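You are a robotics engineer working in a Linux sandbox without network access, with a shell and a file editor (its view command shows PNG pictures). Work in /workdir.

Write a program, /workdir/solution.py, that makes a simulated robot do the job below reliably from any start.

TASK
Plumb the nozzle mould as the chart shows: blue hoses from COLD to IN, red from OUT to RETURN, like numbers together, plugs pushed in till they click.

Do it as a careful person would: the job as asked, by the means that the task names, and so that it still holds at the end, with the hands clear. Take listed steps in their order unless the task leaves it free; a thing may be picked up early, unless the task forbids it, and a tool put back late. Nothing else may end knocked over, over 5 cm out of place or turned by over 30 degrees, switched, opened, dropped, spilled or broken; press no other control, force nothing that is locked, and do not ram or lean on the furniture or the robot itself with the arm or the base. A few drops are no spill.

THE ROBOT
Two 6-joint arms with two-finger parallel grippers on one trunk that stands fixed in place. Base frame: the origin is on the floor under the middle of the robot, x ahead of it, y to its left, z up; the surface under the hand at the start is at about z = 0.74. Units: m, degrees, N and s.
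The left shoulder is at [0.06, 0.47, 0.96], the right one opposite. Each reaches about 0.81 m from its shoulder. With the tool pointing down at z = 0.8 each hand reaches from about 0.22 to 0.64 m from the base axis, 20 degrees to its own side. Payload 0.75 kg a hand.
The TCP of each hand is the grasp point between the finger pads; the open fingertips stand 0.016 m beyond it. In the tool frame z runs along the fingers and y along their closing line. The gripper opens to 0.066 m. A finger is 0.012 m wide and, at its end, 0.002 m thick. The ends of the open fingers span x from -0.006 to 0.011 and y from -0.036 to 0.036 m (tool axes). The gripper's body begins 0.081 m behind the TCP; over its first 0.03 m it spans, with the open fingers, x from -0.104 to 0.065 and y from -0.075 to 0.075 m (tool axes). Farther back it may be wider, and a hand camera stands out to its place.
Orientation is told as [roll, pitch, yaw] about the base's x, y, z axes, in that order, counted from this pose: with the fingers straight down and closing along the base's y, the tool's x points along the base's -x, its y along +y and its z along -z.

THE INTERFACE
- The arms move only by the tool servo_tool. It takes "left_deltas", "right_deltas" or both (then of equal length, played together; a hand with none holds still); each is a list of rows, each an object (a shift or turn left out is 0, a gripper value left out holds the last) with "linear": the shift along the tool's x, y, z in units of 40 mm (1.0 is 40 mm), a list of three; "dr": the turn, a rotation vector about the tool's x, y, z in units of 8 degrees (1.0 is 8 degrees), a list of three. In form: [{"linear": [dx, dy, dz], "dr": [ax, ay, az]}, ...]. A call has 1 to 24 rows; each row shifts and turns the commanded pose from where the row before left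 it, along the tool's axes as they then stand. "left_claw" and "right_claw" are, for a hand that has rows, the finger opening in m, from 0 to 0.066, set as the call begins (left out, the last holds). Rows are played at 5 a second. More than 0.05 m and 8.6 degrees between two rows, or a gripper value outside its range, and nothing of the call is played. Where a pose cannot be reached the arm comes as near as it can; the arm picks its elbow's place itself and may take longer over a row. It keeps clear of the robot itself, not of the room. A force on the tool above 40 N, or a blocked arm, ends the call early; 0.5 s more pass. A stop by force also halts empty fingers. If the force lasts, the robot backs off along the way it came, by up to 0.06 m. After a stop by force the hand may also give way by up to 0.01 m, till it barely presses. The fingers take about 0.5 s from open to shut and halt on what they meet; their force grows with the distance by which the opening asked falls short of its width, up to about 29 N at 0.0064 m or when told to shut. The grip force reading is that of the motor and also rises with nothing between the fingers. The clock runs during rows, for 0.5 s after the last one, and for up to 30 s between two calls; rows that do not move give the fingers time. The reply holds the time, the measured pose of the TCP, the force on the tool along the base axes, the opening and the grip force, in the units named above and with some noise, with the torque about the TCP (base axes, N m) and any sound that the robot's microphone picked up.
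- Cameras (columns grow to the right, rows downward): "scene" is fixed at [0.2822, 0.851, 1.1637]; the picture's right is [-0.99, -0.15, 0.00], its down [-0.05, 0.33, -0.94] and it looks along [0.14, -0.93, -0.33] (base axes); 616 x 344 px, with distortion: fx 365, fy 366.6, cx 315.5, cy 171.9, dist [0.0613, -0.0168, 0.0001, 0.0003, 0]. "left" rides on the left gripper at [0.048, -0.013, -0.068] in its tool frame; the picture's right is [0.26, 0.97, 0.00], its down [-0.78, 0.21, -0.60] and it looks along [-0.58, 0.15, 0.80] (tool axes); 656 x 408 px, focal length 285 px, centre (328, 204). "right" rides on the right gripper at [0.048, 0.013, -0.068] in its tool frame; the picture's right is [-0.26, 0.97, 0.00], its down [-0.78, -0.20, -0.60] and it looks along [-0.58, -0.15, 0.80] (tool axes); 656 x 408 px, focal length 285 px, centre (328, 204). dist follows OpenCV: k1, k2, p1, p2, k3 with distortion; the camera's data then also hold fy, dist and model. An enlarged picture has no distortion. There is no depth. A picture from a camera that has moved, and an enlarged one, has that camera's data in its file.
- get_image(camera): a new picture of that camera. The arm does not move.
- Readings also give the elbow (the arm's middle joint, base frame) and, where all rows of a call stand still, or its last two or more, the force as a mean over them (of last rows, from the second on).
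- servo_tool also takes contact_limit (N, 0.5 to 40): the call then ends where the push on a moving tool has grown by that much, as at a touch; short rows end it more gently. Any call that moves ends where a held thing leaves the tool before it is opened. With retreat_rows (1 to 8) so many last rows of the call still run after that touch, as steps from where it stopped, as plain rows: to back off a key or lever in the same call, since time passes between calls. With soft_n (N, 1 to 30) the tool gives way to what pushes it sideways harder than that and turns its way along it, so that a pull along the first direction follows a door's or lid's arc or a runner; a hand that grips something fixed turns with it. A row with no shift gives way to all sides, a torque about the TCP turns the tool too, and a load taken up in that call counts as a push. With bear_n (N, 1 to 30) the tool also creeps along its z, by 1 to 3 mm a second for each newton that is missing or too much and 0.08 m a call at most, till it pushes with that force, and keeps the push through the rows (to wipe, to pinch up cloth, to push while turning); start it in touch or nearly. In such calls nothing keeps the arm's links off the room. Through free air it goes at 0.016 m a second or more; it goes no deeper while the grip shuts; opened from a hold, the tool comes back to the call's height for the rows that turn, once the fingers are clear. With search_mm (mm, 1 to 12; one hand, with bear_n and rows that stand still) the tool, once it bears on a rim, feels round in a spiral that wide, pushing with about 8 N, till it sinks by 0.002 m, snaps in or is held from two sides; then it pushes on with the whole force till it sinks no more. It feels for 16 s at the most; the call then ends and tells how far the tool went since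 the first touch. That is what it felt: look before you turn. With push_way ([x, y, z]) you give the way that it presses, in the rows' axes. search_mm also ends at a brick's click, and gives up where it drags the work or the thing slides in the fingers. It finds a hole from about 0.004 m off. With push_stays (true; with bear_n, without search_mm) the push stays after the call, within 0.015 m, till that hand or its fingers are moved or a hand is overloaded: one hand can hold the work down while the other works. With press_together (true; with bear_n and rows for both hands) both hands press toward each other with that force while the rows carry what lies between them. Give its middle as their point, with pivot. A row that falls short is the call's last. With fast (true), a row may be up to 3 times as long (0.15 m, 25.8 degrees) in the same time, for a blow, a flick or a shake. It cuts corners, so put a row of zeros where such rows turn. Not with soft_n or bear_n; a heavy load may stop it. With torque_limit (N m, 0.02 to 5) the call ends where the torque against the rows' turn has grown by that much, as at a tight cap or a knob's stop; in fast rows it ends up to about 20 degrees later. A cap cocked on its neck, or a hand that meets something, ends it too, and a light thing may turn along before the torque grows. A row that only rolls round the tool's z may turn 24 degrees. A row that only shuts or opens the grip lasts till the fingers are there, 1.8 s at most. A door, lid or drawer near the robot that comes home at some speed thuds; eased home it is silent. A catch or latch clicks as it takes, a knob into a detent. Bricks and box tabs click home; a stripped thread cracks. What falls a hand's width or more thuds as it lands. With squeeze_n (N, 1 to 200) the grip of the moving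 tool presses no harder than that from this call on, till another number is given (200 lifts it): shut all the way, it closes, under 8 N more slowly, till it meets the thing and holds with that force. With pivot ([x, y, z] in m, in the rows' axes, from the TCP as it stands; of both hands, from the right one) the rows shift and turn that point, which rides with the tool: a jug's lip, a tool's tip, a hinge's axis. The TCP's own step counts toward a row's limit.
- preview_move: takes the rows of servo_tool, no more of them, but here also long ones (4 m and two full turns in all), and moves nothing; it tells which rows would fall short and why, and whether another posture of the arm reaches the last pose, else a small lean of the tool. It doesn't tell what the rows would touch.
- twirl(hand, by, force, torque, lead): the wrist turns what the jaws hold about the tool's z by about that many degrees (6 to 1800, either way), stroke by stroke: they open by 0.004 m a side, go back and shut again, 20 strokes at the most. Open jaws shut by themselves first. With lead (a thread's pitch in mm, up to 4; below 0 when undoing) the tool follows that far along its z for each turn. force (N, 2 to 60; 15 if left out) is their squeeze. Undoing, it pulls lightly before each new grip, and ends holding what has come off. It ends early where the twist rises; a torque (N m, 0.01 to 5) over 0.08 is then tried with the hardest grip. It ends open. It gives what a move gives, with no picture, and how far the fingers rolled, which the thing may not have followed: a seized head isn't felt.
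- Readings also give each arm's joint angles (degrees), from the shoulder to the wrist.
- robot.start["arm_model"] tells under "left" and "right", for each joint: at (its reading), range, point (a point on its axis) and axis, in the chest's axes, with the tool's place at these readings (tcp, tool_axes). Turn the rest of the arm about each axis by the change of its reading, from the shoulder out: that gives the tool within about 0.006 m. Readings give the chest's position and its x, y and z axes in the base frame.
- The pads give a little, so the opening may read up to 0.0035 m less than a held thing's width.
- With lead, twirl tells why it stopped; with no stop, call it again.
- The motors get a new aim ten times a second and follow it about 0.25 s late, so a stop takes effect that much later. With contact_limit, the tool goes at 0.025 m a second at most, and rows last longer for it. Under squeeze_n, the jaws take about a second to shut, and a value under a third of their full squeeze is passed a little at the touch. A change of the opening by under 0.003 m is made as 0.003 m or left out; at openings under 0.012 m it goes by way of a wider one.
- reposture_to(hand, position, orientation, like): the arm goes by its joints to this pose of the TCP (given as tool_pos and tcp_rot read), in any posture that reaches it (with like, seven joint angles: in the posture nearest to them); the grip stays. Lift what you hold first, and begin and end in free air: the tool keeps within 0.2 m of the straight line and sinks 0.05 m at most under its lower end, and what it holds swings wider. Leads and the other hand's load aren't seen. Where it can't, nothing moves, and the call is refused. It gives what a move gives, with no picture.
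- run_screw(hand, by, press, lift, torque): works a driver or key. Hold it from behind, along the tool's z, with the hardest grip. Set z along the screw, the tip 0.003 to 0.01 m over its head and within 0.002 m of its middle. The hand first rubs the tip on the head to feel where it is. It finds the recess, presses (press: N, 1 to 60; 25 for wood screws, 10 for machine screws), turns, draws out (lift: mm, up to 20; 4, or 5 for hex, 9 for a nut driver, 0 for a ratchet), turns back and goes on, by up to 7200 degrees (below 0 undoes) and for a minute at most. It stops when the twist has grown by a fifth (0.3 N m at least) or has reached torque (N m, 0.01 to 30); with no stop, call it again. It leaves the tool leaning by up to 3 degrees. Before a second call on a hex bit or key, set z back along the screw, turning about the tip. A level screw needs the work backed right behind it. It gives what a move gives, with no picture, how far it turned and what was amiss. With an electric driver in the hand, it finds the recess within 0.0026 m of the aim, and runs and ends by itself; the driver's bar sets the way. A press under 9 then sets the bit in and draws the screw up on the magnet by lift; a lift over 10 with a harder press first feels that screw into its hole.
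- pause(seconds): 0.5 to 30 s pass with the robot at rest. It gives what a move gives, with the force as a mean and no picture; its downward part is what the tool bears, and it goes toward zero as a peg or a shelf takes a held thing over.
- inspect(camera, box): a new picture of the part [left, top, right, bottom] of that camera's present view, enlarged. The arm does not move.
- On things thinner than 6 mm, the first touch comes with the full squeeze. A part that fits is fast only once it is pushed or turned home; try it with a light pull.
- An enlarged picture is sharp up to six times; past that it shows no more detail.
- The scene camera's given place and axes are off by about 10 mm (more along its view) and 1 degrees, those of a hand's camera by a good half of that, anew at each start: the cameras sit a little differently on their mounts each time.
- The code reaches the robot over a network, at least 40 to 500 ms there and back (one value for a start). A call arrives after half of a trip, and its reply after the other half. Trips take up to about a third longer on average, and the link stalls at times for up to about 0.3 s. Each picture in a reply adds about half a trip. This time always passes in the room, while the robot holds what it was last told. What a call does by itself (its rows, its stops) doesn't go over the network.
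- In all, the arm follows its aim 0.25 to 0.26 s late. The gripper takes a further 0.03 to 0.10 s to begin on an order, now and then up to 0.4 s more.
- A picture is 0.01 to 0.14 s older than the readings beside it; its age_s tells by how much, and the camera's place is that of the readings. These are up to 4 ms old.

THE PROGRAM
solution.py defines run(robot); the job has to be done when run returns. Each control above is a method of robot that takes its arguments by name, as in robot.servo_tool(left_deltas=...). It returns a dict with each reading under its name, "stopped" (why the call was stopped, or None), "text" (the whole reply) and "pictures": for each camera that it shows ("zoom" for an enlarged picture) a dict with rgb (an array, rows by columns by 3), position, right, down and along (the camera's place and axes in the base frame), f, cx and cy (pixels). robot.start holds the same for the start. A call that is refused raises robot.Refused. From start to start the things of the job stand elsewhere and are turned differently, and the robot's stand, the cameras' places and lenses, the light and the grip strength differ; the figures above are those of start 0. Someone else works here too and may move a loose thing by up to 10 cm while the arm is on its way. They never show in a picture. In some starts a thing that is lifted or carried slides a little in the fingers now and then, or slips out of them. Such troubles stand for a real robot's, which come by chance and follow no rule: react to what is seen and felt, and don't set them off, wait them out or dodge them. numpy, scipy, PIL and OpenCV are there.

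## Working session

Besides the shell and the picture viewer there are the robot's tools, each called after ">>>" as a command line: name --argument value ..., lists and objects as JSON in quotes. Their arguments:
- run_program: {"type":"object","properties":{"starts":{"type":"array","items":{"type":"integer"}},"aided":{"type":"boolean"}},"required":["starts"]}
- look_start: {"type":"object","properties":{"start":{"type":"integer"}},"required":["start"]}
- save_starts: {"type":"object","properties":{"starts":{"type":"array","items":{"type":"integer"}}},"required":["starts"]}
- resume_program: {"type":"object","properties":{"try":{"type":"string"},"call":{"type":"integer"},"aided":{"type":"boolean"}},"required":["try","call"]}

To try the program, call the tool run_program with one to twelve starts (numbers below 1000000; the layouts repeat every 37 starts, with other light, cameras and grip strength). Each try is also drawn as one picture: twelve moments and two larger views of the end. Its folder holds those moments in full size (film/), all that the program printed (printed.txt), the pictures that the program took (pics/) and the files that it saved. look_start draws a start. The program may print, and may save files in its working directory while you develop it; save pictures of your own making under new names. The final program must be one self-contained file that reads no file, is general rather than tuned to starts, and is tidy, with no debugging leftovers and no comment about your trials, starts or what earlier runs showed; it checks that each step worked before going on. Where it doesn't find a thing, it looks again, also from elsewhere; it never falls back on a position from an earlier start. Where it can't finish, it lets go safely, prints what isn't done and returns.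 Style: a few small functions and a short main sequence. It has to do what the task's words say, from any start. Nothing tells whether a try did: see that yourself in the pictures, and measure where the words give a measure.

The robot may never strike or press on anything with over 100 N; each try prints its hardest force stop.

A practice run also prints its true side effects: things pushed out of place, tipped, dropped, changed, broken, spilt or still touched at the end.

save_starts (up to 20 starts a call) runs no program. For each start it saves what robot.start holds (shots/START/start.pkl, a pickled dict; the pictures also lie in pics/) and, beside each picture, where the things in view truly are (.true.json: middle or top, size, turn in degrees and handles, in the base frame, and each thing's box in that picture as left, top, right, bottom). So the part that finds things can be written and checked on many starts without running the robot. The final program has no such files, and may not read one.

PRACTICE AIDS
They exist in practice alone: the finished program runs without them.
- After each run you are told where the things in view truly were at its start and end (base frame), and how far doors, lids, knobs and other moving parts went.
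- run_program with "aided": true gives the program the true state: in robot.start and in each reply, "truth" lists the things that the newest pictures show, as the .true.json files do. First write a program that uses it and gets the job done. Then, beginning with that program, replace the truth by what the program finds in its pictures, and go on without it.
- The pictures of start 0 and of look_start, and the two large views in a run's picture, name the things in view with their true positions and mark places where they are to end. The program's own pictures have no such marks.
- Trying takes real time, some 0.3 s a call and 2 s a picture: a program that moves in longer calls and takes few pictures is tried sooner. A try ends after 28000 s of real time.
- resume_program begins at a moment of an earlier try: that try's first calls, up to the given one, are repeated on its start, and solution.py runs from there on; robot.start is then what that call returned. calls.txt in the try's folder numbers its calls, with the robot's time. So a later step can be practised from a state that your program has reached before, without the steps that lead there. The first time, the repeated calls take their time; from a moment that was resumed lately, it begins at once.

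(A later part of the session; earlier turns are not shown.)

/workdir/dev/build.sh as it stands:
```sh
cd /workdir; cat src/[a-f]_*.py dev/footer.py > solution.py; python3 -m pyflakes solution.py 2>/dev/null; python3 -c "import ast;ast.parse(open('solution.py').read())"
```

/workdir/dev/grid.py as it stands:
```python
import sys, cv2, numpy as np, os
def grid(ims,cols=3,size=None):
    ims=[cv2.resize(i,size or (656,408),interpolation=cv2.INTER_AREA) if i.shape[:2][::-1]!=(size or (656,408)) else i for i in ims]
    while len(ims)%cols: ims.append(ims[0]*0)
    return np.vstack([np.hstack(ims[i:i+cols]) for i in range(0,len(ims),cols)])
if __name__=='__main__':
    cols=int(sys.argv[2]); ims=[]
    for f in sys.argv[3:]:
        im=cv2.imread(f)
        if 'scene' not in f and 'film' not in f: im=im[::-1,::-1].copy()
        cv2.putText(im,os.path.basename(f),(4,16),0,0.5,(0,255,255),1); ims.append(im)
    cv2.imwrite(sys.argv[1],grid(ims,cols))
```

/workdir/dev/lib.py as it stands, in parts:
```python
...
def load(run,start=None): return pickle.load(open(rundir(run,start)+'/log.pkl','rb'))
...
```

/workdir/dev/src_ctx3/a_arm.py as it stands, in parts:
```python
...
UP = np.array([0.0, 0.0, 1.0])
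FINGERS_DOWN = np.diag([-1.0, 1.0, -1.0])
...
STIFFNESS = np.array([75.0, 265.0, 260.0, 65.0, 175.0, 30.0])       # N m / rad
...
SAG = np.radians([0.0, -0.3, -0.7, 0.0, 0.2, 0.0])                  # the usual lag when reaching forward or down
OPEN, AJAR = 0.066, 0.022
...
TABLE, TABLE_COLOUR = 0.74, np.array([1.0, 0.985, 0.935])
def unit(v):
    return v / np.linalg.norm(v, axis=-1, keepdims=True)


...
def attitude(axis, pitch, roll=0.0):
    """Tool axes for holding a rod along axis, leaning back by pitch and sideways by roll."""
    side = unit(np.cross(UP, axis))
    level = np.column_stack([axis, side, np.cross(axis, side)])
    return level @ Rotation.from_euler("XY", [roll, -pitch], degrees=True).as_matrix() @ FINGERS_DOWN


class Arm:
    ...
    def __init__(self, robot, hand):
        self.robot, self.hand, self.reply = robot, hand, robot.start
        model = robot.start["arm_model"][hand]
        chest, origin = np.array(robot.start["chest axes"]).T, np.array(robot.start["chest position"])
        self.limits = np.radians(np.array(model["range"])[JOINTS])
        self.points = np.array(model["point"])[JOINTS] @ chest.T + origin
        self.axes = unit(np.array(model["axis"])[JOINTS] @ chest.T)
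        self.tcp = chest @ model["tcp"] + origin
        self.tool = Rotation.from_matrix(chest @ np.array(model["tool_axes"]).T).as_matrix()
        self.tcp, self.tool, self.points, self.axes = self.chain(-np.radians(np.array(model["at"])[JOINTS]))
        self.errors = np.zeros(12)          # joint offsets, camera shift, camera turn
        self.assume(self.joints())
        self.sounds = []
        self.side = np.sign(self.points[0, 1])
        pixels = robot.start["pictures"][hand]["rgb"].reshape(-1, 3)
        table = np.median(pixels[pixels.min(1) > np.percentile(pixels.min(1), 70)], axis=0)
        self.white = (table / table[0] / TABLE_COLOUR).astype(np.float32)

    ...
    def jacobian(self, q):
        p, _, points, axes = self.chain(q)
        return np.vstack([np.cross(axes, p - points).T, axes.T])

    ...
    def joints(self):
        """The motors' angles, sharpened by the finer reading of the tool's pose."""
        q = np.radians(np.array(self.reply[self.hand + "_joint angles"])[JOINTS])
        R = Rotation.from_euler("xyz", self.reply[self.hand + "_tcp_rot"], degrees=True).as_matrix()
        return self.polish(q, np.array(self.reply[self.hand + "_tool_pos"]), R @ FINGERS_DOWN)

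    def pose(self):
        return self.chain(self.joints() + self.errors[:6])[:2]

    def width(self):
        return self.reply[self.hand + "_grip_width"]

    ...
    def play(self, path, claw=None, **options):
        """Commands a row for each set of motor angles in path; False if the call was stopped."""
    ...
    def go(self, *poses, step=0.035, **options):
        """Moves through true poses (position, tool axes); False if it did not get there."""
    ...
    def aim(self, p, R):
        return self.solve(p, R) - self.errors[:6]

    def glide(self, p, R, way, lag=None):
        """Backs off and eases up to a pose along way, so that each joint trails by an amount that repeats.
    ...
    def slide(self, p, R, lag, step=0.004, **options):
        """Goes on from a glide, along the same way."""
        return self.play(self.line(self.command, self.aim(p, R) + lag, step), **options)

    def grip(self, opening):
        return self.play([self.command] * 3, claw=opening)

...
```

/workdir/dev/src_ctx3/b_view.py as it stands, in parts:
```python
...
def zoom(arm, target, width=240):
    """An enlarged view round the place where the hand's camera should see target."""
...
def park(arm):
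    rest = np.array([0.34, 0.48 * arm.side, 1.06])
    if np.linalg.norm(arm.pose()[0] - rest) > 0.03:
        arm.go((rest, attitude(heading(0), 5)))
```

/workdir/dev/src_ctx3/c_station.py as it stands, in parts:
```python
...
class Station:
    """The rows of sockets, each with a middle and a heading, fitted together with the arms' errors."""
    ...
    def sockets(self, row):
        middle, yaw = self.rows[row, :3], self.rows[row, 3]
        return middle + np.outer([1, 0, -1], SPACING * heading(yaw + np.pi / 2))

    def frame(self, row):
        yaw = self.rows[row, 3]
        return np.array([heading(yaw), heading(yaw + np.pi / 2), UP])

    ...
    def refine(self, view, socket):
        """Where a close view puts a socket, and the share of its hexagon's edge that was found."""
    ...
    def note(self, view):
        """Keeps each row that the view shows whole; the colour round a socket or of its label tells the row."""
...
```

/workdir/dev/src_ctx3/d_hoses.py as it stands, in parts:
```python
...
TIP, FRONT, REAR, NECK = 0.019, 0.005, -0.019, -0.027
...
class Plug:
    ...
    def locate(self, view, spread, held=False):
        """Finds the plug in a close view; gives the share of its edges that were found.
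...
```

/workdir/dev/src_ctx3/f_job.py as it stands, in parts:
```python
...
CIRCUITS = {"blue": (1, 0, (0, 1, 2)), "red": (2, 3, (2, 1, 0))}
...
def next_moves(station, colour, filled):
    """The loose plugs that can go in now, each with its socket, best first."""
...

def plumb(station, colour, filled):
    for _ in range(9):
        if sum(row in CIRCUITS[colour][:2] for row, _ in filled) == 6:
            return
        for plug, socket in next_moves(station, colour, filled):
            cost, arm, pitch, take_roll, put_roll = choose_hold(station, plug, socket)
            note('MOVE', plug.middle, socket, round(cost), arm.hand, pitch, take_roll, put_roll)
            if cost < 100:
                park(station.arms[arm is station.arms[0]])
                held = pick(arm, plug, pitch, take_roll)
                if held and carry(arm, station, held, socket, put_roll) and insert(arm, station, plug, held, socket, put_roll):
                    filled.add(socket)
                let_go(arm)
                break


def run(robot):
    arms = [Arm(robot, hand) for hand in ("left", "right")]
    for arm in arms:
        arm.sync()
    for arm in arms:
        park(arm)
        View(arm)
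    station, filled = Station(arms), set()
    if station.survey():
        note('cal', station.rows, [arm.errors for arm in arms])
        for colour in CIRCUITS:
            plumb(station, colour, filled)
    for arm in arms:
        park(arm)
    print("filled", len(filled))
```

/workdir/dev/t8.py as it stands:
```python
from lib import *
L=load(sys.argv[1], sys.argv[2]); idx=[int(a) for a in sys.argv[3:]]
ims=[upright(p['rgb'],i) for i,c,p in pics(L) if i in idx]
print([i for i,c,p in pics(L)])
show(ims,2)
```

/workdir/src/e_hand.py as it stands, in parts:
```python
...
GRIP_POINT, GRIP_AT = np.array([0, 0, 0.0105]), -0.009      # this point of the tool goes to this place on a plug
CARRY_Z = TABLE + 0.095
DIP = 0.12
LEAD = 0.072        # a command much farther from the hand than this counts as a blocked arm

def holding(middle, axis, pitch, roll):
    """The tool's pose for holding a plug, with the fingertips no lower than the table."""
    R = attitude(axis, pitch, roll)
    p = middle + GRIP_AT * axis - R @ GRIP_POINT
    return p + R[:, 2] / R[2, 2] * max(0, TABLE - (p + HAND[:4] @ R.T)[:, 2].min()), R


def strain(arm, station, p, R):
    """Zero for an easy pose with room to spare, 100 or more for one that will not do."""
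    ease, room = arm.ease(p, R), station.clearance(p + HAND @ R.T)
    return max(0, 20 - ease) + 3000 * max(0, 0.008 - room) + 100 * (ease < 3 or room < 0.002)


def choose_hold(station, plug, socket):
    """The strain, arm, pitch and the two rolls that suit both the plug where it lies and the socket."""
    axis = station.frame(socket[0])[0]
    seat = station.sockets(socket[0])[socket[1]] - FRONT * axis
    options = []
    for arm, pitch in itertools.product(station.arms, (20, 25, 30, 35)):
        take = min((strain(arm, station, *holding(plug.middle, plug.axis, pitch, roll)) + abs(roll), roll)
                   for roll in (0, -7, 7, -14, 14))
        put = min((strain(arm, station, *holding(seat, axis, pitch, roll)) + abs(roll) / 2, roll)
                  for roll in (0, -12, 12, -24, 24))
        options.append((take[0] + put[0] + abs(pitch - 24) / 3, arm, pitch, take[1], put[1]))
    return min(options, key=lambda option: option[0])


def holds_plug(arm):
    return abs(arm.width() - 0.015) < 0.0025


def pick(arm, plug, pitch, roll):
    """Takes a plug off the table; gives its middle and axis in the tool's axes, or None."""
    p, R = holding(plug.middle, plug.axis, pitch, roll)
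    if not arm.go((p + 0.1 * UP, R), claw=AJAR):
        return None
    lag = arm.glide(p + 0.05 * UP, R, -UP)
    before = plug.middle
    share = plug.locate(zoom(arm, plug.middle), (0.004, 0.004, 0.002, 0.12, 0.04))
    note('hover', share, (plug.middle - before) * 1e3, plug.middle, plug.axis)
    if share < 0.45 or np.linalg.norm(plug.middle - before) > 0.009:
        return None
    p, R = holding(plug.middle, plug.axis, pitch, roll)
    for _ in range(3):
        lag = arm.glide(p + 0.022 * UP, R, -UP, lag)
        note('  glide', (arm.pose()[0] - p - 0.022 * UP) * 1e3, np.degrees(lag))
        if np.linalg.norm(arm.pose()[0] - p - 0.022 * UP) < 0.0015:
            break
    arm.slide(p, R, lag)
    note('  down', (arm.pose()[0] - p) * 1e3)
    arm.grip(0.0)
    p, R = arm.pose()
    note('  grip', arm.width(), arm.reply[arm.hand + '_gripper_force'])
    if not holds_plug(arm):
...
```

```bash
cd /workdir; python3 - <<'E'
s=open('src/e_hand.py').read()
a=s.index('def choose_hold('); 
new='''def choose_hold(station, plug, socket):
    """The strain, arm, pitch and the two rolls that suit both the plug where it lies and the socket."""
    axis = station.frame(socket[0])[0]
    seat = station.sockets(socket[0])[socket[1]] - FRONT * axis
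    options = []
    for arm, pitch in itertools.product(station.arms, (20, 25, 30, 35)):
        take = min((max(strain(arm, station, p + height * UP, R) for height in (0, HOVER)) + abs(roll), roll)
                   for roll in (0, -7, 7, -14, 14) for p, R in [holding(plug.middle, plug.axis, pitch, roll)])
        put = min((strain(arm, station, *holding(seat, axis, pitch, roll)) + abs(roll) / 2, roll)
                  for roll in (0, -12, 12, -24, 24))
        askew = np.degrees(np.arccos(unit((seat - arm.points[0]) * [1, 1, 0]) @ axis))
        options.append((take[0] + put[0] + abs(pitch - 24) / 3 + max(0, askew - 35), arm, pitch, take[1], put[1]))
    return min(options, key=lambda option: option[0])


def holds_plug(arm):
    return abs(arm.width() - 0.015) < 0.0025


def grasp(arm, plug):
    """Shuts the fingers on a plug; gives its middle and axis in the tool's axes, or None."""
    arm.grip(0.0)
    p, R = arm.pose()
    note('  grip', arm.width() * 1e3, arm.reply[arm.hand + '_gripper_force'], R.T @ (plug.middle - p) * 1e3)
    if holds_plug(arm):
        return R.T @ (plug.middle - p) * [1, 0, 1], unit(R.T @ plug.axis * [1, 0, 1])


def pick(arm, plug, pitch, roll):
    """Looks at a loose plug from close by and, if it still lies there, grasps it."""
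    p, R = holding(plug.middle, plug.axis, pitch, roll)
    if not arm.go((p + 0.1 * UP - 0.02 * plug.axis, R), claw=AJAR):
        return None
    lag = arm.glide(p + HOVER * UP, R, -UP)
    before = plug.middle
    share = plug.locate(zoom(arm, plug.middle, 270), (0.004, 0.004, 0.002, 0.12, 0.04))
    note('hover', round(share, 2), (plug.middle - before) * 1e3, plug.middle * 1e3)
    if share < 0.45 or np.linalg.norm(plug.middle - before) > 0.012:
        return None
    p, R = holding(plug.middle, plug.axis, pitch, roll)
    for _ in range(3):
        lag = arm.glide(p + 0.022 * UP, R, -UP, lag)
        note('  glide', (arm.pose()[0] - p - 0.022 * UP) * 1e3, np.degrees(lag))
        if np.linalg.norm(arm.pose()[0] - p - 0.022 * UP) < 0.0015:
            break
    arm.slide(p, R, lag)
    note('  down', (arm.pose()[0] - p) * 1e3)
    return grasp(arm, plug)


def let_go(arm):
    """Opens the fingers and draws them up."""
    arm.grip(max(AJAR, arm.width() + 0.006))
    p, R = arm.pose()
    arm.go((p - 0.04 * R[:, 2], R), (p - 0.08 * R[:, 2] + 0.04 * UP, R), step=0.015)


class Delivery:
    """A held plug on its way into a socket."""

    def __init__(self, arm, station, plug, held, socket, roll):
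        self.arm, self.station, self.plug, self.held, self.socket, self.roll = arm, station, plug, held, socket, roll
        self.axis, self.place = station.frame(socket[0])[0], station.sockets(socket[0])[socket[1]]
        self.source, self.lag = arm.pose(), SAG

    def presenting(self, depth, offset=0.0):
        """The tool's pose that puts the plug along the socket, with its tip this deep."""
        middle, own = self.held
        R = attitude(self.axis, 0, self.roll) @ attitude(FINGERS_DOWN @ own, 0).T @ FINGERS_DOWN
        return self.place + depth * self.axis + offset - R @ (middle + TIP * own), R

    def tip(self):
        """Where the tip is from the socket's mouth: how deep, to the left and up."""
        p, R = self.arm.pose()
        return self.station.frame(self.socket[0]) @ (p + R @ (self.held[0] + TIP * self.held[1]) - self.place)

    def over(self, p, R):
        """A pose at carrying height over p, drawn back from the sockets."""
        return np.r_[(p - max(0, (p - self.place) @ self.axis + 0.07) * self.axis)[:2], CARRY_Z], R

    def carry(self):
        """Lifts the plug over the other hoses and brings it in front of the socket."""
        p, R = self.source
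        return self.arm.go((p + 0.025 * UP, R), self.over(p, R), self.over(*self.presenting(-0.045)), step=0.02)

    def put_back(self):
        p, R = self.source
        self.arm.go(self.over(*self.arm.pose()), self.over(p, R), (p + 0.03 * UP, R), (p + 0.01 * UP, R), step=0.015)

    def look(self):
        """Sees how the plug sits in the fingers now; gives the view, or None if the plug is not found there."""
        p, R = self.arm.pose()
        plug, view = self.plug, zoom(self.arm, p + R @ (self.held[0] + 0.01 * self.held[1]))
        for scale in 1, 2.5:
            plug.middle, plug.axis = p + R @ self.held[0], R @ self.held[1]
            share = plug.locate(view, (0.003 * scale, 0.0007, 0.0025 * scale, 0.015, 0.12 * scale), held=True)
            now = R.T @ (plug.middle - p), R.T @ plug.axis
            note('look', round(share, 2), (now[0] - self.held[0]) * 1e3, np.degrees(now[1] - self.held[1]))
            if share > 0.5:
                self.held = now
                return view

    def line_up(self):
        """Looks at the plug and the socket together; False if the plug is not held so that it can go in."""
        arm = self.arm
        p, R = self.presenting(-0.024, -0.006 * UP)
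        self.lag = arm.glide(p - 0.004 * arm.side * R[:, 1], R, self.axis)
        view = holds_plug(arm) and self.look()
        if not view:
            return False
        seen, share = self.station.refine(view, self.socket)
        note('socket', round(share, 2), (seen - self.place) * 1e3)
        if share > 0.4:
            self.place = seen
        return strain(arm, self.station, *self.presenting(TIP - FRONT)) < 100

    def press(self, force, rows, learn=0.0):
        """Bends the soft joints so that the tip pushes in with this force, and steers the plug level and straight."""
        arm, q, (depth, aside, _) = self.arm, self.arm.joints(), self.tip()
        left = np.cross(UP, self.axis)
        astray = arm.aim(*self.presenting(depth, aside * left)) - q
        self.lag = self.lag + learn * astray
        J, lever = arm.jacobian(q), self.place + (depth - 0.004) * self.axis - arm.pose()[0]
        along, across = (J.T @ np.r_[way, np.cross(lever, way)] / STIFFNESS for way in (self.axis - DIP * UP, left))
        most = LEAD / np.linalg.norm(J[:3, 0])
        side = (np.clip(force * along[0], -most, most) - force * along[0]) / across[0]
        arm.play(list(np.linspace(arm.command, q + astray + self.lag + force * along + side * across, rows + 1)[1:]))
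        note('  push', force, round(side), self.tip() * 1e3, np.degrees(arm.pose()[1] @ self.held[1] - self.axis)[1:], arm.reply[arm.hand + '_ft_force'], arm.sounds[-1], (arm.reply['stopped'] or '')[30:55])

    def enter(self):
        """Brings the tip before the hole until it arrives true, then slides it in; False on a miss."""
        for _ in range(8):
            self.lag = self.lag + 0.6 * (self.arm.glide(*self.presenting(-0.002), self.axis, self.lag) - self.lag)
            note('  glide', self.tip() * 1e3, np.degrees(self.lag))
            if np.linalg.norm(self.tip()[1:]) < 0.0007:
                break
        self.arm.slide(*self.presenting(0.002), self.lag, step=0.0015)
        note('  enter', self.tip() * 1e3)
        for force in 5, 9:
            self.press(force, 3)
        return self.tip()[0] > 0.0018

    def click(self):
        """Pushes harder step by step till the plug is heard to snap in, then takes the load off."""
        lag, sounds = self.lag, self.arm.sounds
        sounds.clear()
        for force in 12, 14, 16, 18, 20, 21, 22, 23, 24, 25, 26, 27, 28, 29:
            self.press(force, 2, learn=0.5)
            depth, aside, up = self.tip()
            if "snap" in "".join(sounds) or np.hypot(aside, up) > 0.005 or depth > 0.02:
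                break
        self.arm.play([self.arm.joints()] * 2)
        self.lag = lag
        return "snap" in "".join(sounds)

    def seat(self):
        """Pushes the entered plug home, with a new grip if need be. Gives "home", "loose" or, if it is out, None."""
        for _ in range(3):
            heard, seen = self.click(), self.look()
            depth, aside, up = self.tip()
            note('seat', heard, self.tip() * 1e3)
            if heard and not seen or seen and depth > TIP - FRONT - (0.004 if heard else 0.0015):
                return "home"
            if not seen or depth < 0.004 or np.hypot(aside, up) > 0.003:
                return None
            self.arm.grip(AJAR)
            self.held = self.first_hold
            self.lag = self.arm.glide(*self.presenting(depth), self.axis, self.lag)
            self.held = grasp(self.arm, self.plug) or self.held
        return "loose"

    def finish(self):
        """Gives "home" or "loose" for a plug left in the socket, None for one that was lost or put back."""
        self.first_hold = self.held
        for _ in range(4 * self.carry()):
            if not self.line_up():
                break
            state = self.enter() and self.seat()
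            if state:
                return state
            self.arm.slide(*self.presenting(-0.015), self.lag - 1.2 * self.arm.drag)
        if self.arm.width() > 0.004:
            self.put_back()
'''
s=s[:a]+new
s=s.replace("CARRY_Z = TABLE + 0.095","HOVER, CARRY_Z = 0.05, TABLE + 0.095")
s=s.replace("DIP = 0.12\n","DIP = 0.1           # a level push makes the arm rise, so it is aimed down by this slope\n")
open('src/e_hand.py','w').write(s)

s=open('src/f_job.py').read()
a=s.index('def plumb('); b=s.index('def run(')
s=s[:a]+'''def plumb(station, colour, filled):
    for _ in range(12):
        if sum(row in CIRCUITS[colour][:2] for row, _ in filled) == 6:
            return
        for plug, socket in next_moves(station, colour, filled):
            cost, arm, pitch, take_roll, put_roll = choose_hold(station, plug, socket)
            note('MOVE', plug.middle, socket, round(cost), arm.hand, pitch, take_roll, put_roll)
            if cost < 100:
                park(station.arms[arm is station.arms[0]])
                held = pick(arm, plug, pitch, take_roll)
                state = held and Delivery(arm, station, plug, held, socket, put_roll).finish()
                note('DONE', state)
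                if state:
                    filled[socket] = state
                let_go(arm)
                break


'''+s[b:]
s=s.replace("station, filled = Station(arms), set()","station, filled = Station(arms), {}")
s=s.replace('print("filled", len(filled))','print("filled", len(filled), [k for k, v in filled.items() if v != "home"])')
open('src/f_job.py','w').write(s)
E
sh dev/build.sh
```

```text
(no output)
```

>>> run_program --starts '[1,2,9,10]' --aided true

```text
start 1: the program ran to its end; ended at 919 s after 466 calls; force stops 0; side effects: none; picture: runs/025_start1/film.png
truly, at the start (base frame, m): blue hose middle [0.276, 0.149, 0.745]; blue hose plug middle [0.297, 0.336, 0.748], turned -35.0 degrees; blue hose plug middle [0.383, -0.004, 0.748], turned -117.0 degrees; blue hose middle [0.37, 0.165, 0.745]; blue hose plug middle [0.436, 0.34, 0.748], turned -49.0 degrees; blue hose plug middle [0.436, -0.011, 0.748], turned -131.0 degrees; blue hose middle [0.426, 0.12, 0.745]; blue hose plug middle [0.482, 0.299, 0.748], turned -46.0 degrees; blue hose plug middle [0.501, -0.052, 0.748], turned -128.0 degrees; red hose middle [0.265, -0.264, 0.745]; red hose plug middle [0.343, -0.094, 0.748], turned -53.0 degrees; red hose plug middle [0.317, -0.444, 0.748], turned -135.0 degrees; red hose middle [0.449, -0.38, 0.751]; red hose plug middle [0.504, -0.201, 0.748], turned -46.0 degrees; red hose plug middle [0.523, -0.551, 0.748], turned -128.0 degrees; red hose middle [0.395, -0.308, 0.745]
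truly, at the end (base frame, m): blue hose middle [0.453, 0.086, 0.784]; blue hose plug middle [0.545, 0.21, 0.79], turned -91.0 degrees; blue hose plug middle [0.545, -0.038, 0.79], turned -89.0 degrees; blue hose middle [0.453, 0.132, 0.78]; blue hose plug middle [0.545, 0.255, 0.79], turned -91.0 degrees; blue hose plug middle [0.544, 0.008, 0.79], turned -92.0 degrees; blue hose middle [0.453, 0.177, 0.776]; blue hose plug middle [0.544, 0.3, 0.79], turned -91.0 degrees; blue hose plug middle [0.545, 0.053, 0.79], turned -91.0 degrees; red hose middle [0.452, -0.207, 0.783]; red hose plug middle [0.545, -0.083, 0.79], turned -89.0 degrees; red hose plug middle [0.545, -0.33, 0.79], turned -90.0 degrees; red hose middle [0.453, -0.298, 0.783]; red hose plug middle [0.544, -0.173, 0.79], turned -89.0 degrees; red hose plug middle [0.545, -0.42, 0.79], turned -90.0 degrees; red hose middle [0.453, -0.252, 0.776]
filled 12 []
calls 738 real 527 cpu 40

start 2: the program ran to its end; ended at 851 s after 484 calls; force stops 1, the hardest at 40 N; side effects: none; picture: runs/025_start2/film.png
truly, at the start (base frame, m): blue hose middle [0.286, 0.193, 0.745]; blue hose plug middle [0.383, 0.354, 0.748], turned -60.0 degrees; blue hose plug middle [0.318, 0.009, 0.748], turned -142.0 degrees; blue hose middle [0.467, 0.258, 0.75]; blue hose plug middle [0.586, 0.402, 0.748], turned -68.0 degrees; blue hose plug middle [0.47, 0.071, 0.748], turned -150.0 degrees; blue hose middle [0.41, 0.12, 0.745]; blue hose plug middle [0.452, 0.303, 0.748], turned -41.0 degrees; blue hose plug middle [0.499, -0.045, 0.748], turned -123.0 degrees; red hose middle [0.38, -0.354, 0.748]; red hose plug middle [0.491, -0.212, 0.748], turned -70.0 degrees; red hose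 plug middle [0.42, -0.527, 0.748], turned -133.0 degrees; red hose middle [0.393, -0.293, 0.752]; red hose plug middle [0.366, -0.105, 0.748], turned -19.0 degrees; red hose plug middle [0.529, -0.428, 0.748], turned -110.0 degrees; red hose middle [0.391, -0.317, 0.745]
truly, at the end (base frame, m): blue hose middle [0.452, 0.132, 0.78]; blue hose plug middle [0.545, 0.255, 0.79], turned -90.0 degrees; blue hose plug middle [0.543, 0.008, 0.79], turned -91.0 degrees; blue hose middle [0.47, 0.254, 0.746]; blue hose plug middle [0.588, 0.404, 0.748], turned -64.0 degrees; blue hose plug middle [0.471, 0.067, 0.748], turned -149.0 degrees; blue hose middle [0.453, 0.177, 0.776]; blue hose plug middle [0.545, 0.3, 0.79], turned -90.0 degrees; blue hose plug middle [0.544, 0.053, 0.79], turned -91.0 degrees; red hose middle [0.452, -0.296, 0.779]; red hose plug middle [0.545, -0.173, 0.79], turned -89.0 degrees; red hose plug middle [0.544, -0.42, 0.79], turned -90.0 degrees; red hose middle [0.452, -0.207, 0.783]; red hose plug middle [0.545, -0.083, 0.79], turned -89.0 degrees; red hose plug middle [0.545, -0.33, 0.79], turned -90.0 degrees; red hose middle [0.454, -0.252, 0.775]
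filled 10 []
calls 732 real 519 cpu 39

start 9: the program ran to its end; ended at 701 s after 453 calls; force stops 0; side effects: none; picture: runs/025_start9/film.png
truly, at the start (base frame, m): blue hose middle [0.245, 0.004, 0.743]; blue hose plug middle [0.299, 0.18, 0.748], turned -45.0 degrees; blue hose plug middle [0.34, -0.145, 0.748], turned -111.0 degrees; blue hose middle [0.455, 0.15, 0.745]; blue hose plug middle [0.58, 0.29, 0.748], turned -70.0 degrees; blue hose plug middle [0.453, -0.038, 0.748], turned -152.0 degrees; blue hose middle [0.45, 0.055, 0.75]; blue hose plug middle [0.505, 0.236, 0.748], turned -46.0 degrees; blue hose plug middle [0.524, -0.115, 0.748], turned -128.0 degrees; red hose middle [0.466, -0.498, 0.745]; red hose plug middle [0.47, -0.31, 0.748], turned -30.0 degrees; red hose plug middle [0.585, -0.642, 0.748], turned -112.0 degrees; red hose middle [0.271, -0.277, 0.747]; red hose plug middle [0.313, -0.093, 0.748], turned -41.0 degrees; red hose plug middle [0.358, -0.444, 0.748], turned -125.0 degrees; red hose middle [0.339, -0.306, 0.745]
truly, at the end (base frame, m): blue hose middle [0.456, 0.075, 0.77]; blue hose plug middle [0.545, 0.2, 0.79], turned -90.0 degrees; blue hose plug middle [0.545, -0.048, 0.79], turned -90.0 degrees; blue hose middle [0.448, 0.154, 0.745]; blue hose plug middle [0.58, 0.29, 0.748], turned -70.0 degrees; blue hose plug middle [0.445, -0.029, 0.748], turned -148.0 degrees; blue hose middle [0.444, 0.033, 0.75]; blue hose plug middle [0.5, 0.206, 0.748], turned -52.0 degrees; blue hose plug middle [0.533, -0.126, 0.748], turned -121.0 degrees; red hose middle [0.466, -0.498, 0.745]; red hose plug middle [0.47, -0.31, 0.748], turned -30.0 degrees; red hose plug middle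 [0.585, -0.642, 0.748], turned -112.0 degrees; red hose middle [0.356, -0.157, 0.756]; red hose plug middle [0.491, -0.019, 0.778], turned -68.0 degrees; red hose plug middle [0.308, -0.346, 0.748], turned -172.0 degrees; red hose middle [0.453, -0.396, 0.782]
filled 4 []
calls 631 real 465 cpu 36

start 10: the program ran to its end; ended at 972 s after 506 calls; force stops 0; side effects: none; picture: runs/025_start10/film.png
truly, at the start (base frame, m): blue hose middle [0.246, -0.027, 0.743]; blue hose plug middle [0.292, 0.155, 0.748], turned -43.0 degrees; blue hose plug middle [0.329, -0.194, 0.748], turned -125.0 degrees; blue hose middle [0.394, 0.118, 0.748]; blue hose plug middle [0.415, 0.296, 0.748], turned -40.0 degrees; blue hose plug middle [0.518, -0.014, 0.748], turned -105.0 degrees; blue hose middle [0.415, 0.052, 0.745]; blue hose plug middle [0.453, 0.235, 0.748], turned -39.0 degrees; blue hose plug middle [0.512, -0.104, 0.748], turned -116.0 degrees; red hose middle [0.364, -0.442, 0.747]; red hose plug middle [0.462, -0.281, 0.748], turned -59.0 degrees; red hose plug middle [0.396, -0.625, 0.748], turned -141.0 degrees; red hose middle [0.258, -0.33, 0.744]; red hose plug middle [0.288, -0.15, 0.758], turned -42.0 degrees; red hose plug middle [0.366, -0.476, 0.748], turned -112.0 degrees; red hose middle [0.403, -0.312, 0.745]
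truly, at the end (base frame, m): blue hose middle [0.453, -0.014, 0.782]; blue hose plug middle [0.545, -0.138, 0.79], turned -90.0 degrees; blue hose middle [0.453, 0.076, 0.779]; blue hose plug middle [0.545, 0.2, 0.79], turned -91.0 degrees; blue hose plug middle [0.545, -0.048, 0.79], turned -90.0 degrees; blue hose middle [0.454, 0.031, 0.775]; blue hose plug middle [0.545, 0.155, 0.79], turned -91.0 degrees; blue hose plug middle [0.545, -0.093, 0.79], turned -90.0 degrees; red hose middle [0.406, -0.386, 0.758]; red hose plug middle [0.545, -0.273, 0.79], turned -89.0 degrees; red hose plug middle [0.386, -0.57, 0.748], turned -156.0 degrees; red hose middle [0.257, -0.313, 0.744]; red hose plug middle [0.273, -0.145, 0.748], turned -43.0 degrees; red hose plug middle [0.397, -0.412, 0.749], turned -91.0 degrees; red hose middle [0.431, -0.326, 0.758]; red hose plug middle [0.545, -0.228, 0.79], turned -88.0 degrees
filled 8 []
calls 755 real 549 cpu 55
```

```bash
cd /workdir; for s in 2 9 10; do echo == $s; grep -E "MOVE|DONE|scan|hover|grip" runs/025_start$s/notes.txt | sed 's/  */ /g' | cut -c1-140 | grep -v "DONE home" | awk '{printf "%s | ", $0} /scan/ {printf "\n"}' | cut -c1-330| tail -12; done
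```

```text
== 2
338 scan 1 [(60, [])] | 
348 scan 1 [(60, [])] | 
358 scan 1 [(60, [])] | 
368 scan 1 [(60, [])] | 
378 scan 1 [(60, [])] | 
389 scan 6 [(33, [(0, 5), (1, 2), (3, 4)]), (76, [(0, 2), (1, 5), (3, 4)])] | 
390 MOVE [ 0.489 -0.21 0.747] (2, 2) 13 right 20 0 0 | 394 hover 0.99 [ 1.3 0.1 -0. ] [ 490.3 -209.9 747.1] | 400 grip 14.6 28.0 [-8.6 2.9 15. ] | 442 scan 6 [(43, [(0, 3), (1, 4), (2, 5)]), (75, [(0, 4), (1, 3), (2, 5)])] | 
443 MOVE [ 0.445 -0.129 0.748] (2, 1) 14 right 20 0 0 | 447 hover 0.93 [0.4 0.8 0.1] [ 445. -128.4 747.6] | 455 grip 14.6 28.7 [-10. 1.3 15.3] | 505 scan 6 [(50, [(0, 3), (1, 4), (2, 5)]), (150, [(0, 3), (1, 4)])] | 
506 MOVE [ 0.365 -0.104 0.746] (2, 0) 19 right 35 0 0 | 510 hover 0.94 [-0.8 1. 2.5] [ 364.6 -102.9 749. ] | 518 grip 14.6 28.4 [-9.4 1.9 19.2] | 563 scan 6 [(59, [(0, 3), (1, 4), (2, 5)]), (157, [(1, 4), (2, 5)])] | 
564 MOVE [ 0.473 -0.37 0.746] (3, 0) 2 right 20 0 0 | 568 hover 0.98 [ 0.7 -0.7 0.5] [ 473.7 -370.6 746.9] | 574 grip 14.7 28.2 [-7.5 1.2 14.2] | 616 scan 4 [(43, [(0, 2), (1, 3)]), (140, [(0, 2)])] | 
617 MOVE [ 0.443 -0.426 0.747] (3, 1) 3 right 20 0 0 | 621 hover 0.97 [ 0.4 -0.1 0. ] [ 443.2 -425.6 746.8] | 629 grip 14.6 28.0 [-8.2 1. 15.7] | 675 scan 2 [(17, [(0, 1)]), (120, [])] | 
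676 MOVE [ 0.394 -0.455 0.747] (3, 2) 5 right 20 0 0 | 680 hover 0.99 [-0.1 -0.3 0.2] [ 394. -454.9 746.8] | 690 grip 14.6 28.3 [-8.5 2.3 15.2] | 
== 9
423 scan 4 [(131, [(1, 3)]), (240, [])] | 
424 MOVE [ 0.389 -0.121 0.747] (2, 2) 22 right 20 0 0 | 428 hover 0.96 [ 0.7 -0.4 2. ] [ 389.9 -121.4 748.8] | 434 grip 14.5 32.5 [-11. -2.5 16.9] | 482 scan 4 [(139, [(1, 3)]), (240, [])] | 
483 MOVE [ 0.42 -0.484 0.746] (3, 2) 22 right 20 -14 0 | 487 hover 1.0 [ 2.1 -1. 1.7] [ 422.4 -485. 748.2] | 493 grip 14.5 32.9 [-8.9 0.3 18.5] | 539 scan 2 [(120, [])] | 
549 scan 2 [(120, [])] | 
559 scan 2 [(120, [])] | 
569 scan 2 [(120, [])] | 
579 scan 2 [(120, [])] | 
589 scan 2 [(120, [])] | 
599 scan 3 [(180, [])] | 
609 scan 2 [(120, [])] | 
619 scan 2 [(120, [])] | 
629 scan 2 [(120, [])] | 
== 10
421 MOVE [ 0.462 -0.281 0.748] (2, 2) 17 right 20 0 0 | 425 hover 0.98 [ 1. -0. -0.4] [ 462.5 -280.7 747.6] | 435 grip 14.5 32.7 [-9.2 -0.7 13.8] | 492 scan 6 [(44, [(0, 1), (2, 3), (4, 5)]), (144, [(0, 1), (2, 3)])] | 
493 MOVE [ 0.441 -0.126 0.748] (2, 1) 15 right 20 0 0 | 497 hover 0.9 [-0.1 0.2 -0.3] [ 441. -125.5 747.3] | 503 grip 14.5 32.7 [-8.9 -3.2 15.7] | 573 scan 6 [(45, [(0, 1), (2, 5), (3, 4)]), (146, [(0, 1), (2, 5)])] | 
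574 MOVE [ 0.273 -0.144 0.747] (2, 0) 20 right 35 0 0 | 578 hover 0.96 [0.5 0.8 1.9] [ 273.7 -143.3 748.6] | 588 grip 0.0 25.6 [17.4 1.4 40.5] | 589 DONE None | 601 scan 6 [(46, [(0, 1), (2, 5), (3, 4)]), (147, [(0, 1), (3, 4)])] | 
602 MOVE [ 0.273 -0.144 0.747] (2, 0) 20 right 35 0 0 | 606 hover 0.0 [ 0. -0. 0.] [ 273.2 -144.3 746.9] | 607 DONE None | 619 scan 6 [(45, [(0, 1), (2, 5), (3, 4)]), (146, [(0, 1), (2, 5)])] | 
620 MOVE [ 0.273 -0.144 0.747] (2, 0) 20 right 35 0 0 | 624 hover 0.0 [ 0. -0. 0.] [ 273.3 -144.4 747.1] | 625 DONE None | 637 scan 6 [(46, [(0, 1), (2, 5), (3, 4)]), (147, [(0, 1), (2, 5)])] | 
638 MOVE [ 0.273 -0.144 0.747] (2, 0) 19 right 35 0 0 | 642 hover 0.0 [ 0. -0. 0.] [ 273.3 -144.3 747. ] | 643 DONE None | 655 scan 6 [(45, [(0, 1), (2, 5), (3, 4)]), (147, [(0, 1), (3, 4)])] | 
656 MOVE [ 0.273 -0.144 0.747] (2, 0) 19 right 35 0 0 | 660 hover 0.0 [ 0. -0. 0.] [ 273.3 -144.4 747.5] | 661 DONE None | 673 scan 6 [(44, [(0, 1), (2, 5), (3, 4)]), (146, [(0, 1), (3, 4)])] | 
674 MOVE [ 0.273 -0.144 0.746] (2, 0) 19 right 35 0 0 | 678 hover 0.0 [ 0. -0. 0.] [ 273.4 -144.2 746.5] | 679 DONE None | 691 scan 6 [(43, [(0, 1), (2, 5), (3, 4)]), (145, [(0, 1), (3, 4)])] | 
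692 MOVE [ 0.273 -0.144 0.747] (2, 0) 19 right 35 0 0 | 696 hover 0.0 [ 0. -0. 0.] [ 273. -144.1 746.7] | 697 DONE None | 709 scan 6 [(45, [(0, 1), (2, 5), (3, 4)]), (147, [(0, 1), (3, 4)])] | 
710 MOVE [ 0.273 -0.144 0.747] (2, 0) 19 right 35 0 0 | 714 hover 0.0 [ 0. -0. 0.] [ 273.3 -144.3 746.8] | 715 DONE None | 727 scan 6 [(44, [(0, 1), (2, 5), (3, 4)]), (146, [(0, 1), (3, 4)])] | 
728 MOVE [ 0.273 -0.144 0.747] (2, 0) 20 right 35 0 0 | 732 hover 0.0 [ 0. -0. 0.] [ 273.1 -144.3 746.8] | 733 DONE None | 745 scan 6 [(47, [(0, 1), (2, 5), (3, 4)]), (148, [(0, 1), (2, 5)])] | 
746 MOVE [ 0.273 -0.144 0.747] (2, 0) 20 right 35 0 0 | 750 hover 0.0 [ 0. -0. 0.] [ 273.1 -144.5 747.1] | 751 DONE None | 
```

```bash
cd /workdir; cat runs/025_start*/notes.txt | grep -E "seat" | sed 's/  */ /g' | cut -d' ' -f3- | tr '\n' ';'; echo; cat runs/025_start*/notes.txt | grep snap | awk '{print $3}' | sort | uniq -c | tr '\n' ';'; cat runs/025_start*/notes.txt | grep -c enter; cat dev/t6.py
```

```text
True [14.1 -0.1 0.3];True [13.6 -0.2 0.2];True [13.8 -0.1 0.1];True [14.6 -0.6 0.6];True [15.4 -0.4 0.4];True [12.9 -0.5 0.8];True [16.2 -0.2 3.6];True [14.9 0. 0.2];True [15.8 0.8 2.7];True [11.9 -0.1 -1.7];True [12.1 -0.5 -1.9];True [15. -0. -0.1];True [13.2 -0.4 0.1];True [12.3 -0. 0.4];True [12.4 0.1 0.5];True [15.2 0.1 0.4];True [15. -0.1 0.4];True [14. -0.3 1. ];True [14.2 -0.6 -0.3];True [14.1 -0.1 0.2];True [12.9 0.2 0.6];True [14.1 0. 0.2];True [13.8 -0. 0.6];True [14.6 -0.3 0.6];True [13.8 -0.1 0.2];True [13.6 -0.1 0.3];True [14.4 -0.4 -0.2];True [14.2 -0. -0.3];True [14.7 -0.3 -0.4];True [14. -0.2 -0.3];True [12.7 0.1 0.4];True [10.4 0.9 -1.4];False [9.5 0.2 0.2];False [-4.3 4.7 -5.7];True [14. -0.4 0.2];True [14.2 -0.4 0.1];
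      1 18;      7 20;     14 21;      9 22;      3 23;41
from lib import *
exec(source())
cal=pickle.load(open('cal14.pkl','rb')); ims=[]
np.set_printoptions(precision=1)
for s in [int(a) for a in sys.argv[1:]] or cal:
    L=load(14,s); rb=Fake(L); arms=[Arm(rb,h) for h in('left','right')]; S=Station(arms); S.rows=cal[s][0]
    for a,e in zip(arms,cal[s][1]): a.errors=e
    T={tuple(t['centre']):t for n,k,r in L if isinstance(r,dict) for t in r.get('truth') or [] if 'plug' in t['name']}
    for a,col in zip(arms,('blue','red')):
        V=[view_at(View,arms,i) for i,(n,k,r) in enumerate(L) if n=='get_image' and k['camera']==a.hand]
        t0=time.time(); sc=Scan(V,col,S); P=sc.plugs(); t1=time.time(); P.sort(key=lambda p:-p.middle[1]); K=sc.links(P); t2=time.time()
        o=''
        for p in P:
            c=min(T,key=lambda c:np.linalg.norm(c-p.middle)); e=(p.middle-c)*1e3
            o+=f" [{p.score:.2f} {p.share:.2f} e{np.linalg.norm(e[:2]):.1f} z{e[2]:.1f} a{(np.degrees(np.arctan2(p.axis[1],p.axis[0]))-T[c]['yaw']+90)%360-180:.0f}]"
        print(s,col,len(P),f'{t1-t0:.1f}s {t2-t1:.1f}s',o); best=sorted(K,key=lambda k:K[k][0])[:6]; print('      ',[(k,round(K[k][0])) for k in best])
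        v=V[1]; im=v.rgb.copy(); im[np.isnan(v.maps['seen'])]//=2
        for k,c in zip(best[:3],((255,255,0),(0,255,0),(255,0,255))): cv2.polylines(im,[np.int32(v.pixel(K[k][1])*16)],False,c,1,cv2.LINE_AA,4)
        ims.append(upright(im,s))
show(ims,4,(492,306))
```

```bash
cd /workdir/dev; sed -n '/^574 /,/^607 /p' ../runs/025_start10/notes.txt | cut -c1-120; python3 - <<'E'
from lib import *
L=load(25,10)
for i in range(574,607):
    n,k,r=L[i]
    if n=='servo_tool': print(i,len(k.get('right_deltas',[])),r['right_tool_pos'],r['right_tcp_rot'],r['right_joint angles'],(r['stopped'] or '')[:100], r.get('text','')[:0])
E
python3 t8.py 25 10 577 605 >/dev/null
```

```text
574 MOVE [ 0.273 -0.144  0.747] (2, 0) 20 right 35 0 0
578 hover 0.96 [0.5 0.8 1.9] [ 273.7 -143.3  748.6]
580   glide [ 6.4  1.7 12.6] [ 0.9  1.9  0.4 -1.4  1.3  1.4]
582   glide [ 5.3  3.1 12.2] [ 1.3  3.9  0.9 -5.   2.6  4.9]
584   glide [ 5.7  3.6 11.2] [ 2.1  5.7  1.5 -6.   4.   6.6]
586   down [ 5.6  3.4 33. ]
588   grip 0.0 25.6 [17.4  1.4 40.5]
589 DONE None
601 scan 6 [(46, [(0, 1), (2, 5), (3, 4)]), (147, [(0, 1), (3, 4)])]
602 MOVE [ 0.273 -0.144  0.747] (2, 0) 20 right 35 0 0
606 hover 0.0 [ 0. -0.  0.] [ 273.2 -144.3  746.9]
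607 DONE None
575 23 [0.2421, -0.1717, 0.8549] [-1.8, -35.5, 49.5] [64.5, 0.2, 0.0, 143.7, -79.1, 10.6, 91.3]  
576 18 [0.2574, -0.1412, 0.8138] [0.2, -37.6, 49.2] [63.4, 13.2, 0.0, 139.5, -137.7, 12.5, 149.7]  
579 13 [0.2611, -0.143, 0.794] [0.8, -37.3, 48.5] [62.3, 17.4, 0.0, 139.4, -150.3, 15.3, 162.2]  
581 12 [0.26, -0.1416, 0.7936] [0.5, -37.2, 48.9] [62.7, 17.5, 0.0, 139.2, -148.7, 15.2, 160.6]  
583 13 [0.2603, -0.1412, 0.7925] [0.7, -37.1, 49.3] [62.3, 17.7, 0.0, 139.1, -151.6, 15.1, 162.8]  
585 9 [0.2602, -0.1413, 0.7923] [0.7, -37.1, 49.3] [62.3, 17.7, 0.0, 139.1, -151.6, 15.1, 162.8]  
587 3 [0.2601, -0.1413, 0.792] [1.0, -37.2, 49.0] [62.3, 17.8, 0.0, 139.2, -152.2, 15.3, 163.7]  
590 3 [0.259, -0.1423, 0.7911] [0.6, -36.8, 49.3] [62.5, 17.9, 0.0, 139.2, -150.8, 15.1, 162.2]  
591 20 [0.2483, -0.1801, 0.9509] [-2.1, -39.0, 47.6] [64.0, -16.9, 0.0, 138.7, -31.3, 24.0, 42.0]  
592 3 [0.2494, -0.1804, 0.9517] [-2.3, -39.0, 47.7] [63.9, -16.9, 0.0, 138.6, -31.5, 24.2, 42.0]  
593 12 [0.2989, -0.1647, 1.0551] [-1.2, 4.6, -3.1] [50.4, 7.9, 0.0, 81.0, 3.0, 94.8, 53.6]  
595 5 [0.2956, -0.3131, 1.0505] [-1.8, 6.4, -3.5] [32.1, -10.3, 0.0, 103.5, 2.3, 93.0, 35.4]  
597 5 [0.288, -0.4667, 1.0466] [-1.4, 7.6, -3.3] [1.5, -19.6, 0.0, 113.0, -0.8, 94.3, 4.7]  
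599 5 [0.2714, -0.6135, 1.0391] [-0.5, 10.1, -3.0] [-30.2, -13.7, 0.0, 109.4, -5.1, 93.1, -27.2]  
603 22 [0.2653, -0.1638, 0.9209] [-2.6, -39.4, 47.8] [62.6, -8.5, 0.0, 137.9, -43.6, 17.4, 53.8]  
604 19 [0.2831, -0.1345, 0.8817] [-0.7, -41.1, 47.1] [61.3, 3.0, 0.0, 135.3, -81.0, 10.0, 91.5]  
```

View /workdir/view/a.png

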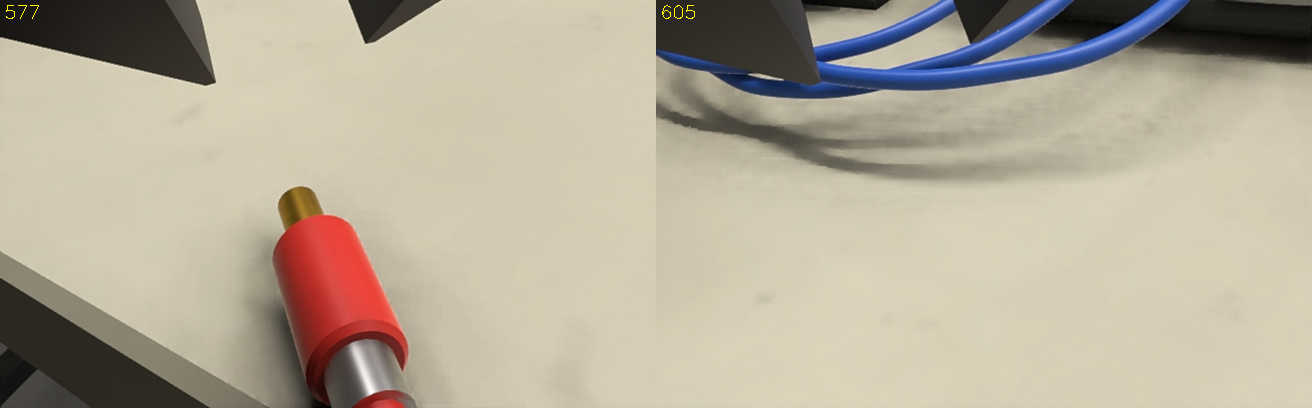

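```bash
cd /workdir/dev; python3 - <<'E'
from lib import *
L=load(25,10)
for i in range(574,607):
    n,k,r=L[i]
    if n=='servo_tool': print(i,[x for x in r if x not in L[100][2]] if isinstance(L[100][2],dict) else '', r.get('text','')[:420].replace('\n',' | '))
print(list(L[579][2].keys()))
print(L[0][2]['arm_model']['right'])
E
```

```text
575  
576  
579  time_s: 694.1 | left_tool_pos: [0.3433, 0.4843, 1.0538] | left_tcp_rot: [3.1, -4.8, -4.7] | left_ft_force: [0.2, -0.3, 0.3] | left_torque: [0.01, 0.0, 0.02] | left_grip_width: 0.0215 | left_gripper_force: 0.1 | left_joint angles: [-1.0, -17.5, 0.0, 109.7, -2.6, 82.8, -5.4] | left_elbow: [0.0259, 0.469, 1.264] | right_tool_pos: [0.2611, -0.143, 0.794] | right_tcp_rot: [0.8, -37.3, 48.5] | right_ft_force: [1.7, 1.7, 4.7] | right_torque: [-0.1
581  time_s: 696.2 | left_tool_pos: [0.3433, 0.4843, 1.0539] | left_tcp_rot: [3.1, -4.8, -4.7] | left_ft_force: [1.2, 0.1, -0.4] | left_torque: [0.02, 0.01, 0.0] | left_grip_width: 0.0215 | left_gripper_force: 0.0 | left_joint angles: [-1.0, -17.5, 0.0, 109.7, -2.6, 82.8, -5.4] | left_elbow: [0.0259, 0.469, 1.264] | right_tool_pos: [0.26, -0.1416, 0.7936] | right_tcp_rot: [0.5, -37.2, 48.9] | right_ft_force: [1.5, -0.8, 4.2] | right_torque: [-0.
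583  time_s: 698.5 | left_tool_pos: [0.3433, 0.4843, 1.0539] | left_tcp_rot: [3.1, -4.8, -4.7] | left_ft_force: [-0.5, 0.2, 0.2] | left_torque: [0.02, 0.03, 0.03] | left_grip_width: 0.0215 | left_gripper_force: 0.1 | left_joint angles: [-1.0, -17.5, 0.0, 109.7, -2.6, 82.8, -5.4] | left_elbow: [0.0259, 0.469, 1.264] | right_tool_pos: [0.2603, -0.1412, 0.7925] | right_tcp_rot: [0.7, -37.1, 49.3] | right_ft_force: [2.8, 0.6, 3.3] | right_torque: [-
585  time_s: 699.4 | left_tool_pos: [0.3433, 0.4843, 1.0539] | left_tcp_rot: [3.1, -4.8, -4.7] | left_ft_force: [0.0, -0.1, -1.2] | left_torque: [0.01, 0.01, -0.03] | left_grip_width: 0.0215 | left_gripper_force: 0.1 | left_joint angles: [-1.0, -17.5, 0.0, 109.7, -2.6, 82.8, -5.4] | left_elbow: [0.0259, 0.469, 1.264] | right_tool_pos: [0.2602, -0.1413, 0.7923] | right_tcp_rot: [0.7, -37.1, 49.3] | right_ft_force: [1.7, -0.3, 2.9] | right_torque:
587  
590  
591  
592  
593  
595  
597  
599  
603  
604  
['stopped', 'text', 'time_s', 'left_tool_pos', 'left_tcp_rot', 'left_ft_force', 'left_torque', 'left_grip_width', 'left_gripper_force', 'left_joint angles', 'left_elbow', 'right_tool_pos', 'right_tcp_rot', 'right_ft_force', 'right_torque', 'right_grip_width', 'right_gripper_force', 'right_joint angles', 'right_elbow', 'right hand out of reach, approached as far as the arm can', "right joints allow a turn about the tool's z of", 'chest position', 'chest axes', 'truth', 'pictures']
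{'at': [50.62, 8.97, 0.0, 77.7, -0.03, 94.24, 50.39], 'range': [[-175.0, 175.0], [-104.0, 70.0], [0.0, 0.0], [2.0, 178.0], [-175.0, 175.0], [-105.0, 126.0], [-175.0, 175.0]], 'point': [[0.06, -0.47, -0.048], [0.06, -0.47, 0.0], [0.06, -0.47, 0.0], [0.127, -0.3884, 0.287], [0.2537, -0.2341, 0.2987], [0.317, -0.1569, 0.3045], [0.316, -0.1582, 0.1997]], 'axis': [[0.0, 0.0, 1.0], [-0.773, 0.6345, 0.0], [0.0, 0.0, 0.0], [-0.773, 0.6345, 0.0], [0.6334, 0.7716, 0.0581], [-0.7729, 0.6345, -0.0006], [-0.0096, -0.0126, -0.9999]], 'slides': [False, False, False, False, False, False, False], 'tcp': [0.3152, -0.1594, 0.1048], 'tool_axes': [[-1.0, -0.0031, 0.0088], [-0.0032, 0.9999, -0.0125], [-0.0088, -0.0126, -0.9999]]}
```

```bash
cd /workdir/dev; python3 - <<'E'
from lib import *
L=load(25,10)
for i in (579,585):
    t=L[i][2]['text']; j=t.index('right_elbow'); print(t[j:j+700]); print()
import re
for s in (1,2,9,10):
    for i,(n,k,r) in enumerate(load(25,s)):
        if isinstance(r,dict):
            for key in r:
                if 'reach' in key: print(s,i,key[:5],r[key][:150],r[key[:5].strip()+'_tool_pos'])
E
```

```text
right_elbow: [0.1279, -0.3398, 1.2283]
right hand out of reach, approached as far as the arm can: row 8 (row 8: the arm would meet the robot's body; short by 0.004 m and 0.0 degrees)
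right joints allow a turn about the tool's z of: [0.0, 0.0]
chest position: [0.0001, 0.0, 0.96]
chest axes: [[1.0, 0.0, 0.0], [0.0, 1.0, 0.0], [0.0, 0.0, 1.0]]

right_elbow: [0.1291, -0.3389, 1.2281]
right hand out of reach, approached as far as the arm can: row 1 (row 1: the arm would meet the robot's body; short by 0.004 m and 0.0 degrees)
right joints allow a turn about the tool's z of: [0.0, 0.0]
chest position: [0.0001, 0.0, 0.96]
chest axes: [[1.0, 0.0, 0.0], [0.0, 1.0, 0.0], [0.0, 0.0, 1.0]]

10 579 right row 8 (row 8: the arm would meet the robot's body; short by 0.004 m and 0.0 degrees) [0.2611, -0.143, 0.794]
10 581 right row 7 (row 7: the arm would meet the robot's body; short by 0.004 m and 0.0 degrees) [0.26, -0.1416, 0.7936]
10 583 right row 8 (row 8: the arm would meet the robot's body; short by 0.003 m and 0.0 degrees) [0.2603, -0.1412, 0.7925]
10 585 right row 1 (row 1: the arm would meet the robot's body; short by 0.004 m and 0.0 degrees) [0.2602, -0.1413, 0.7923]
```

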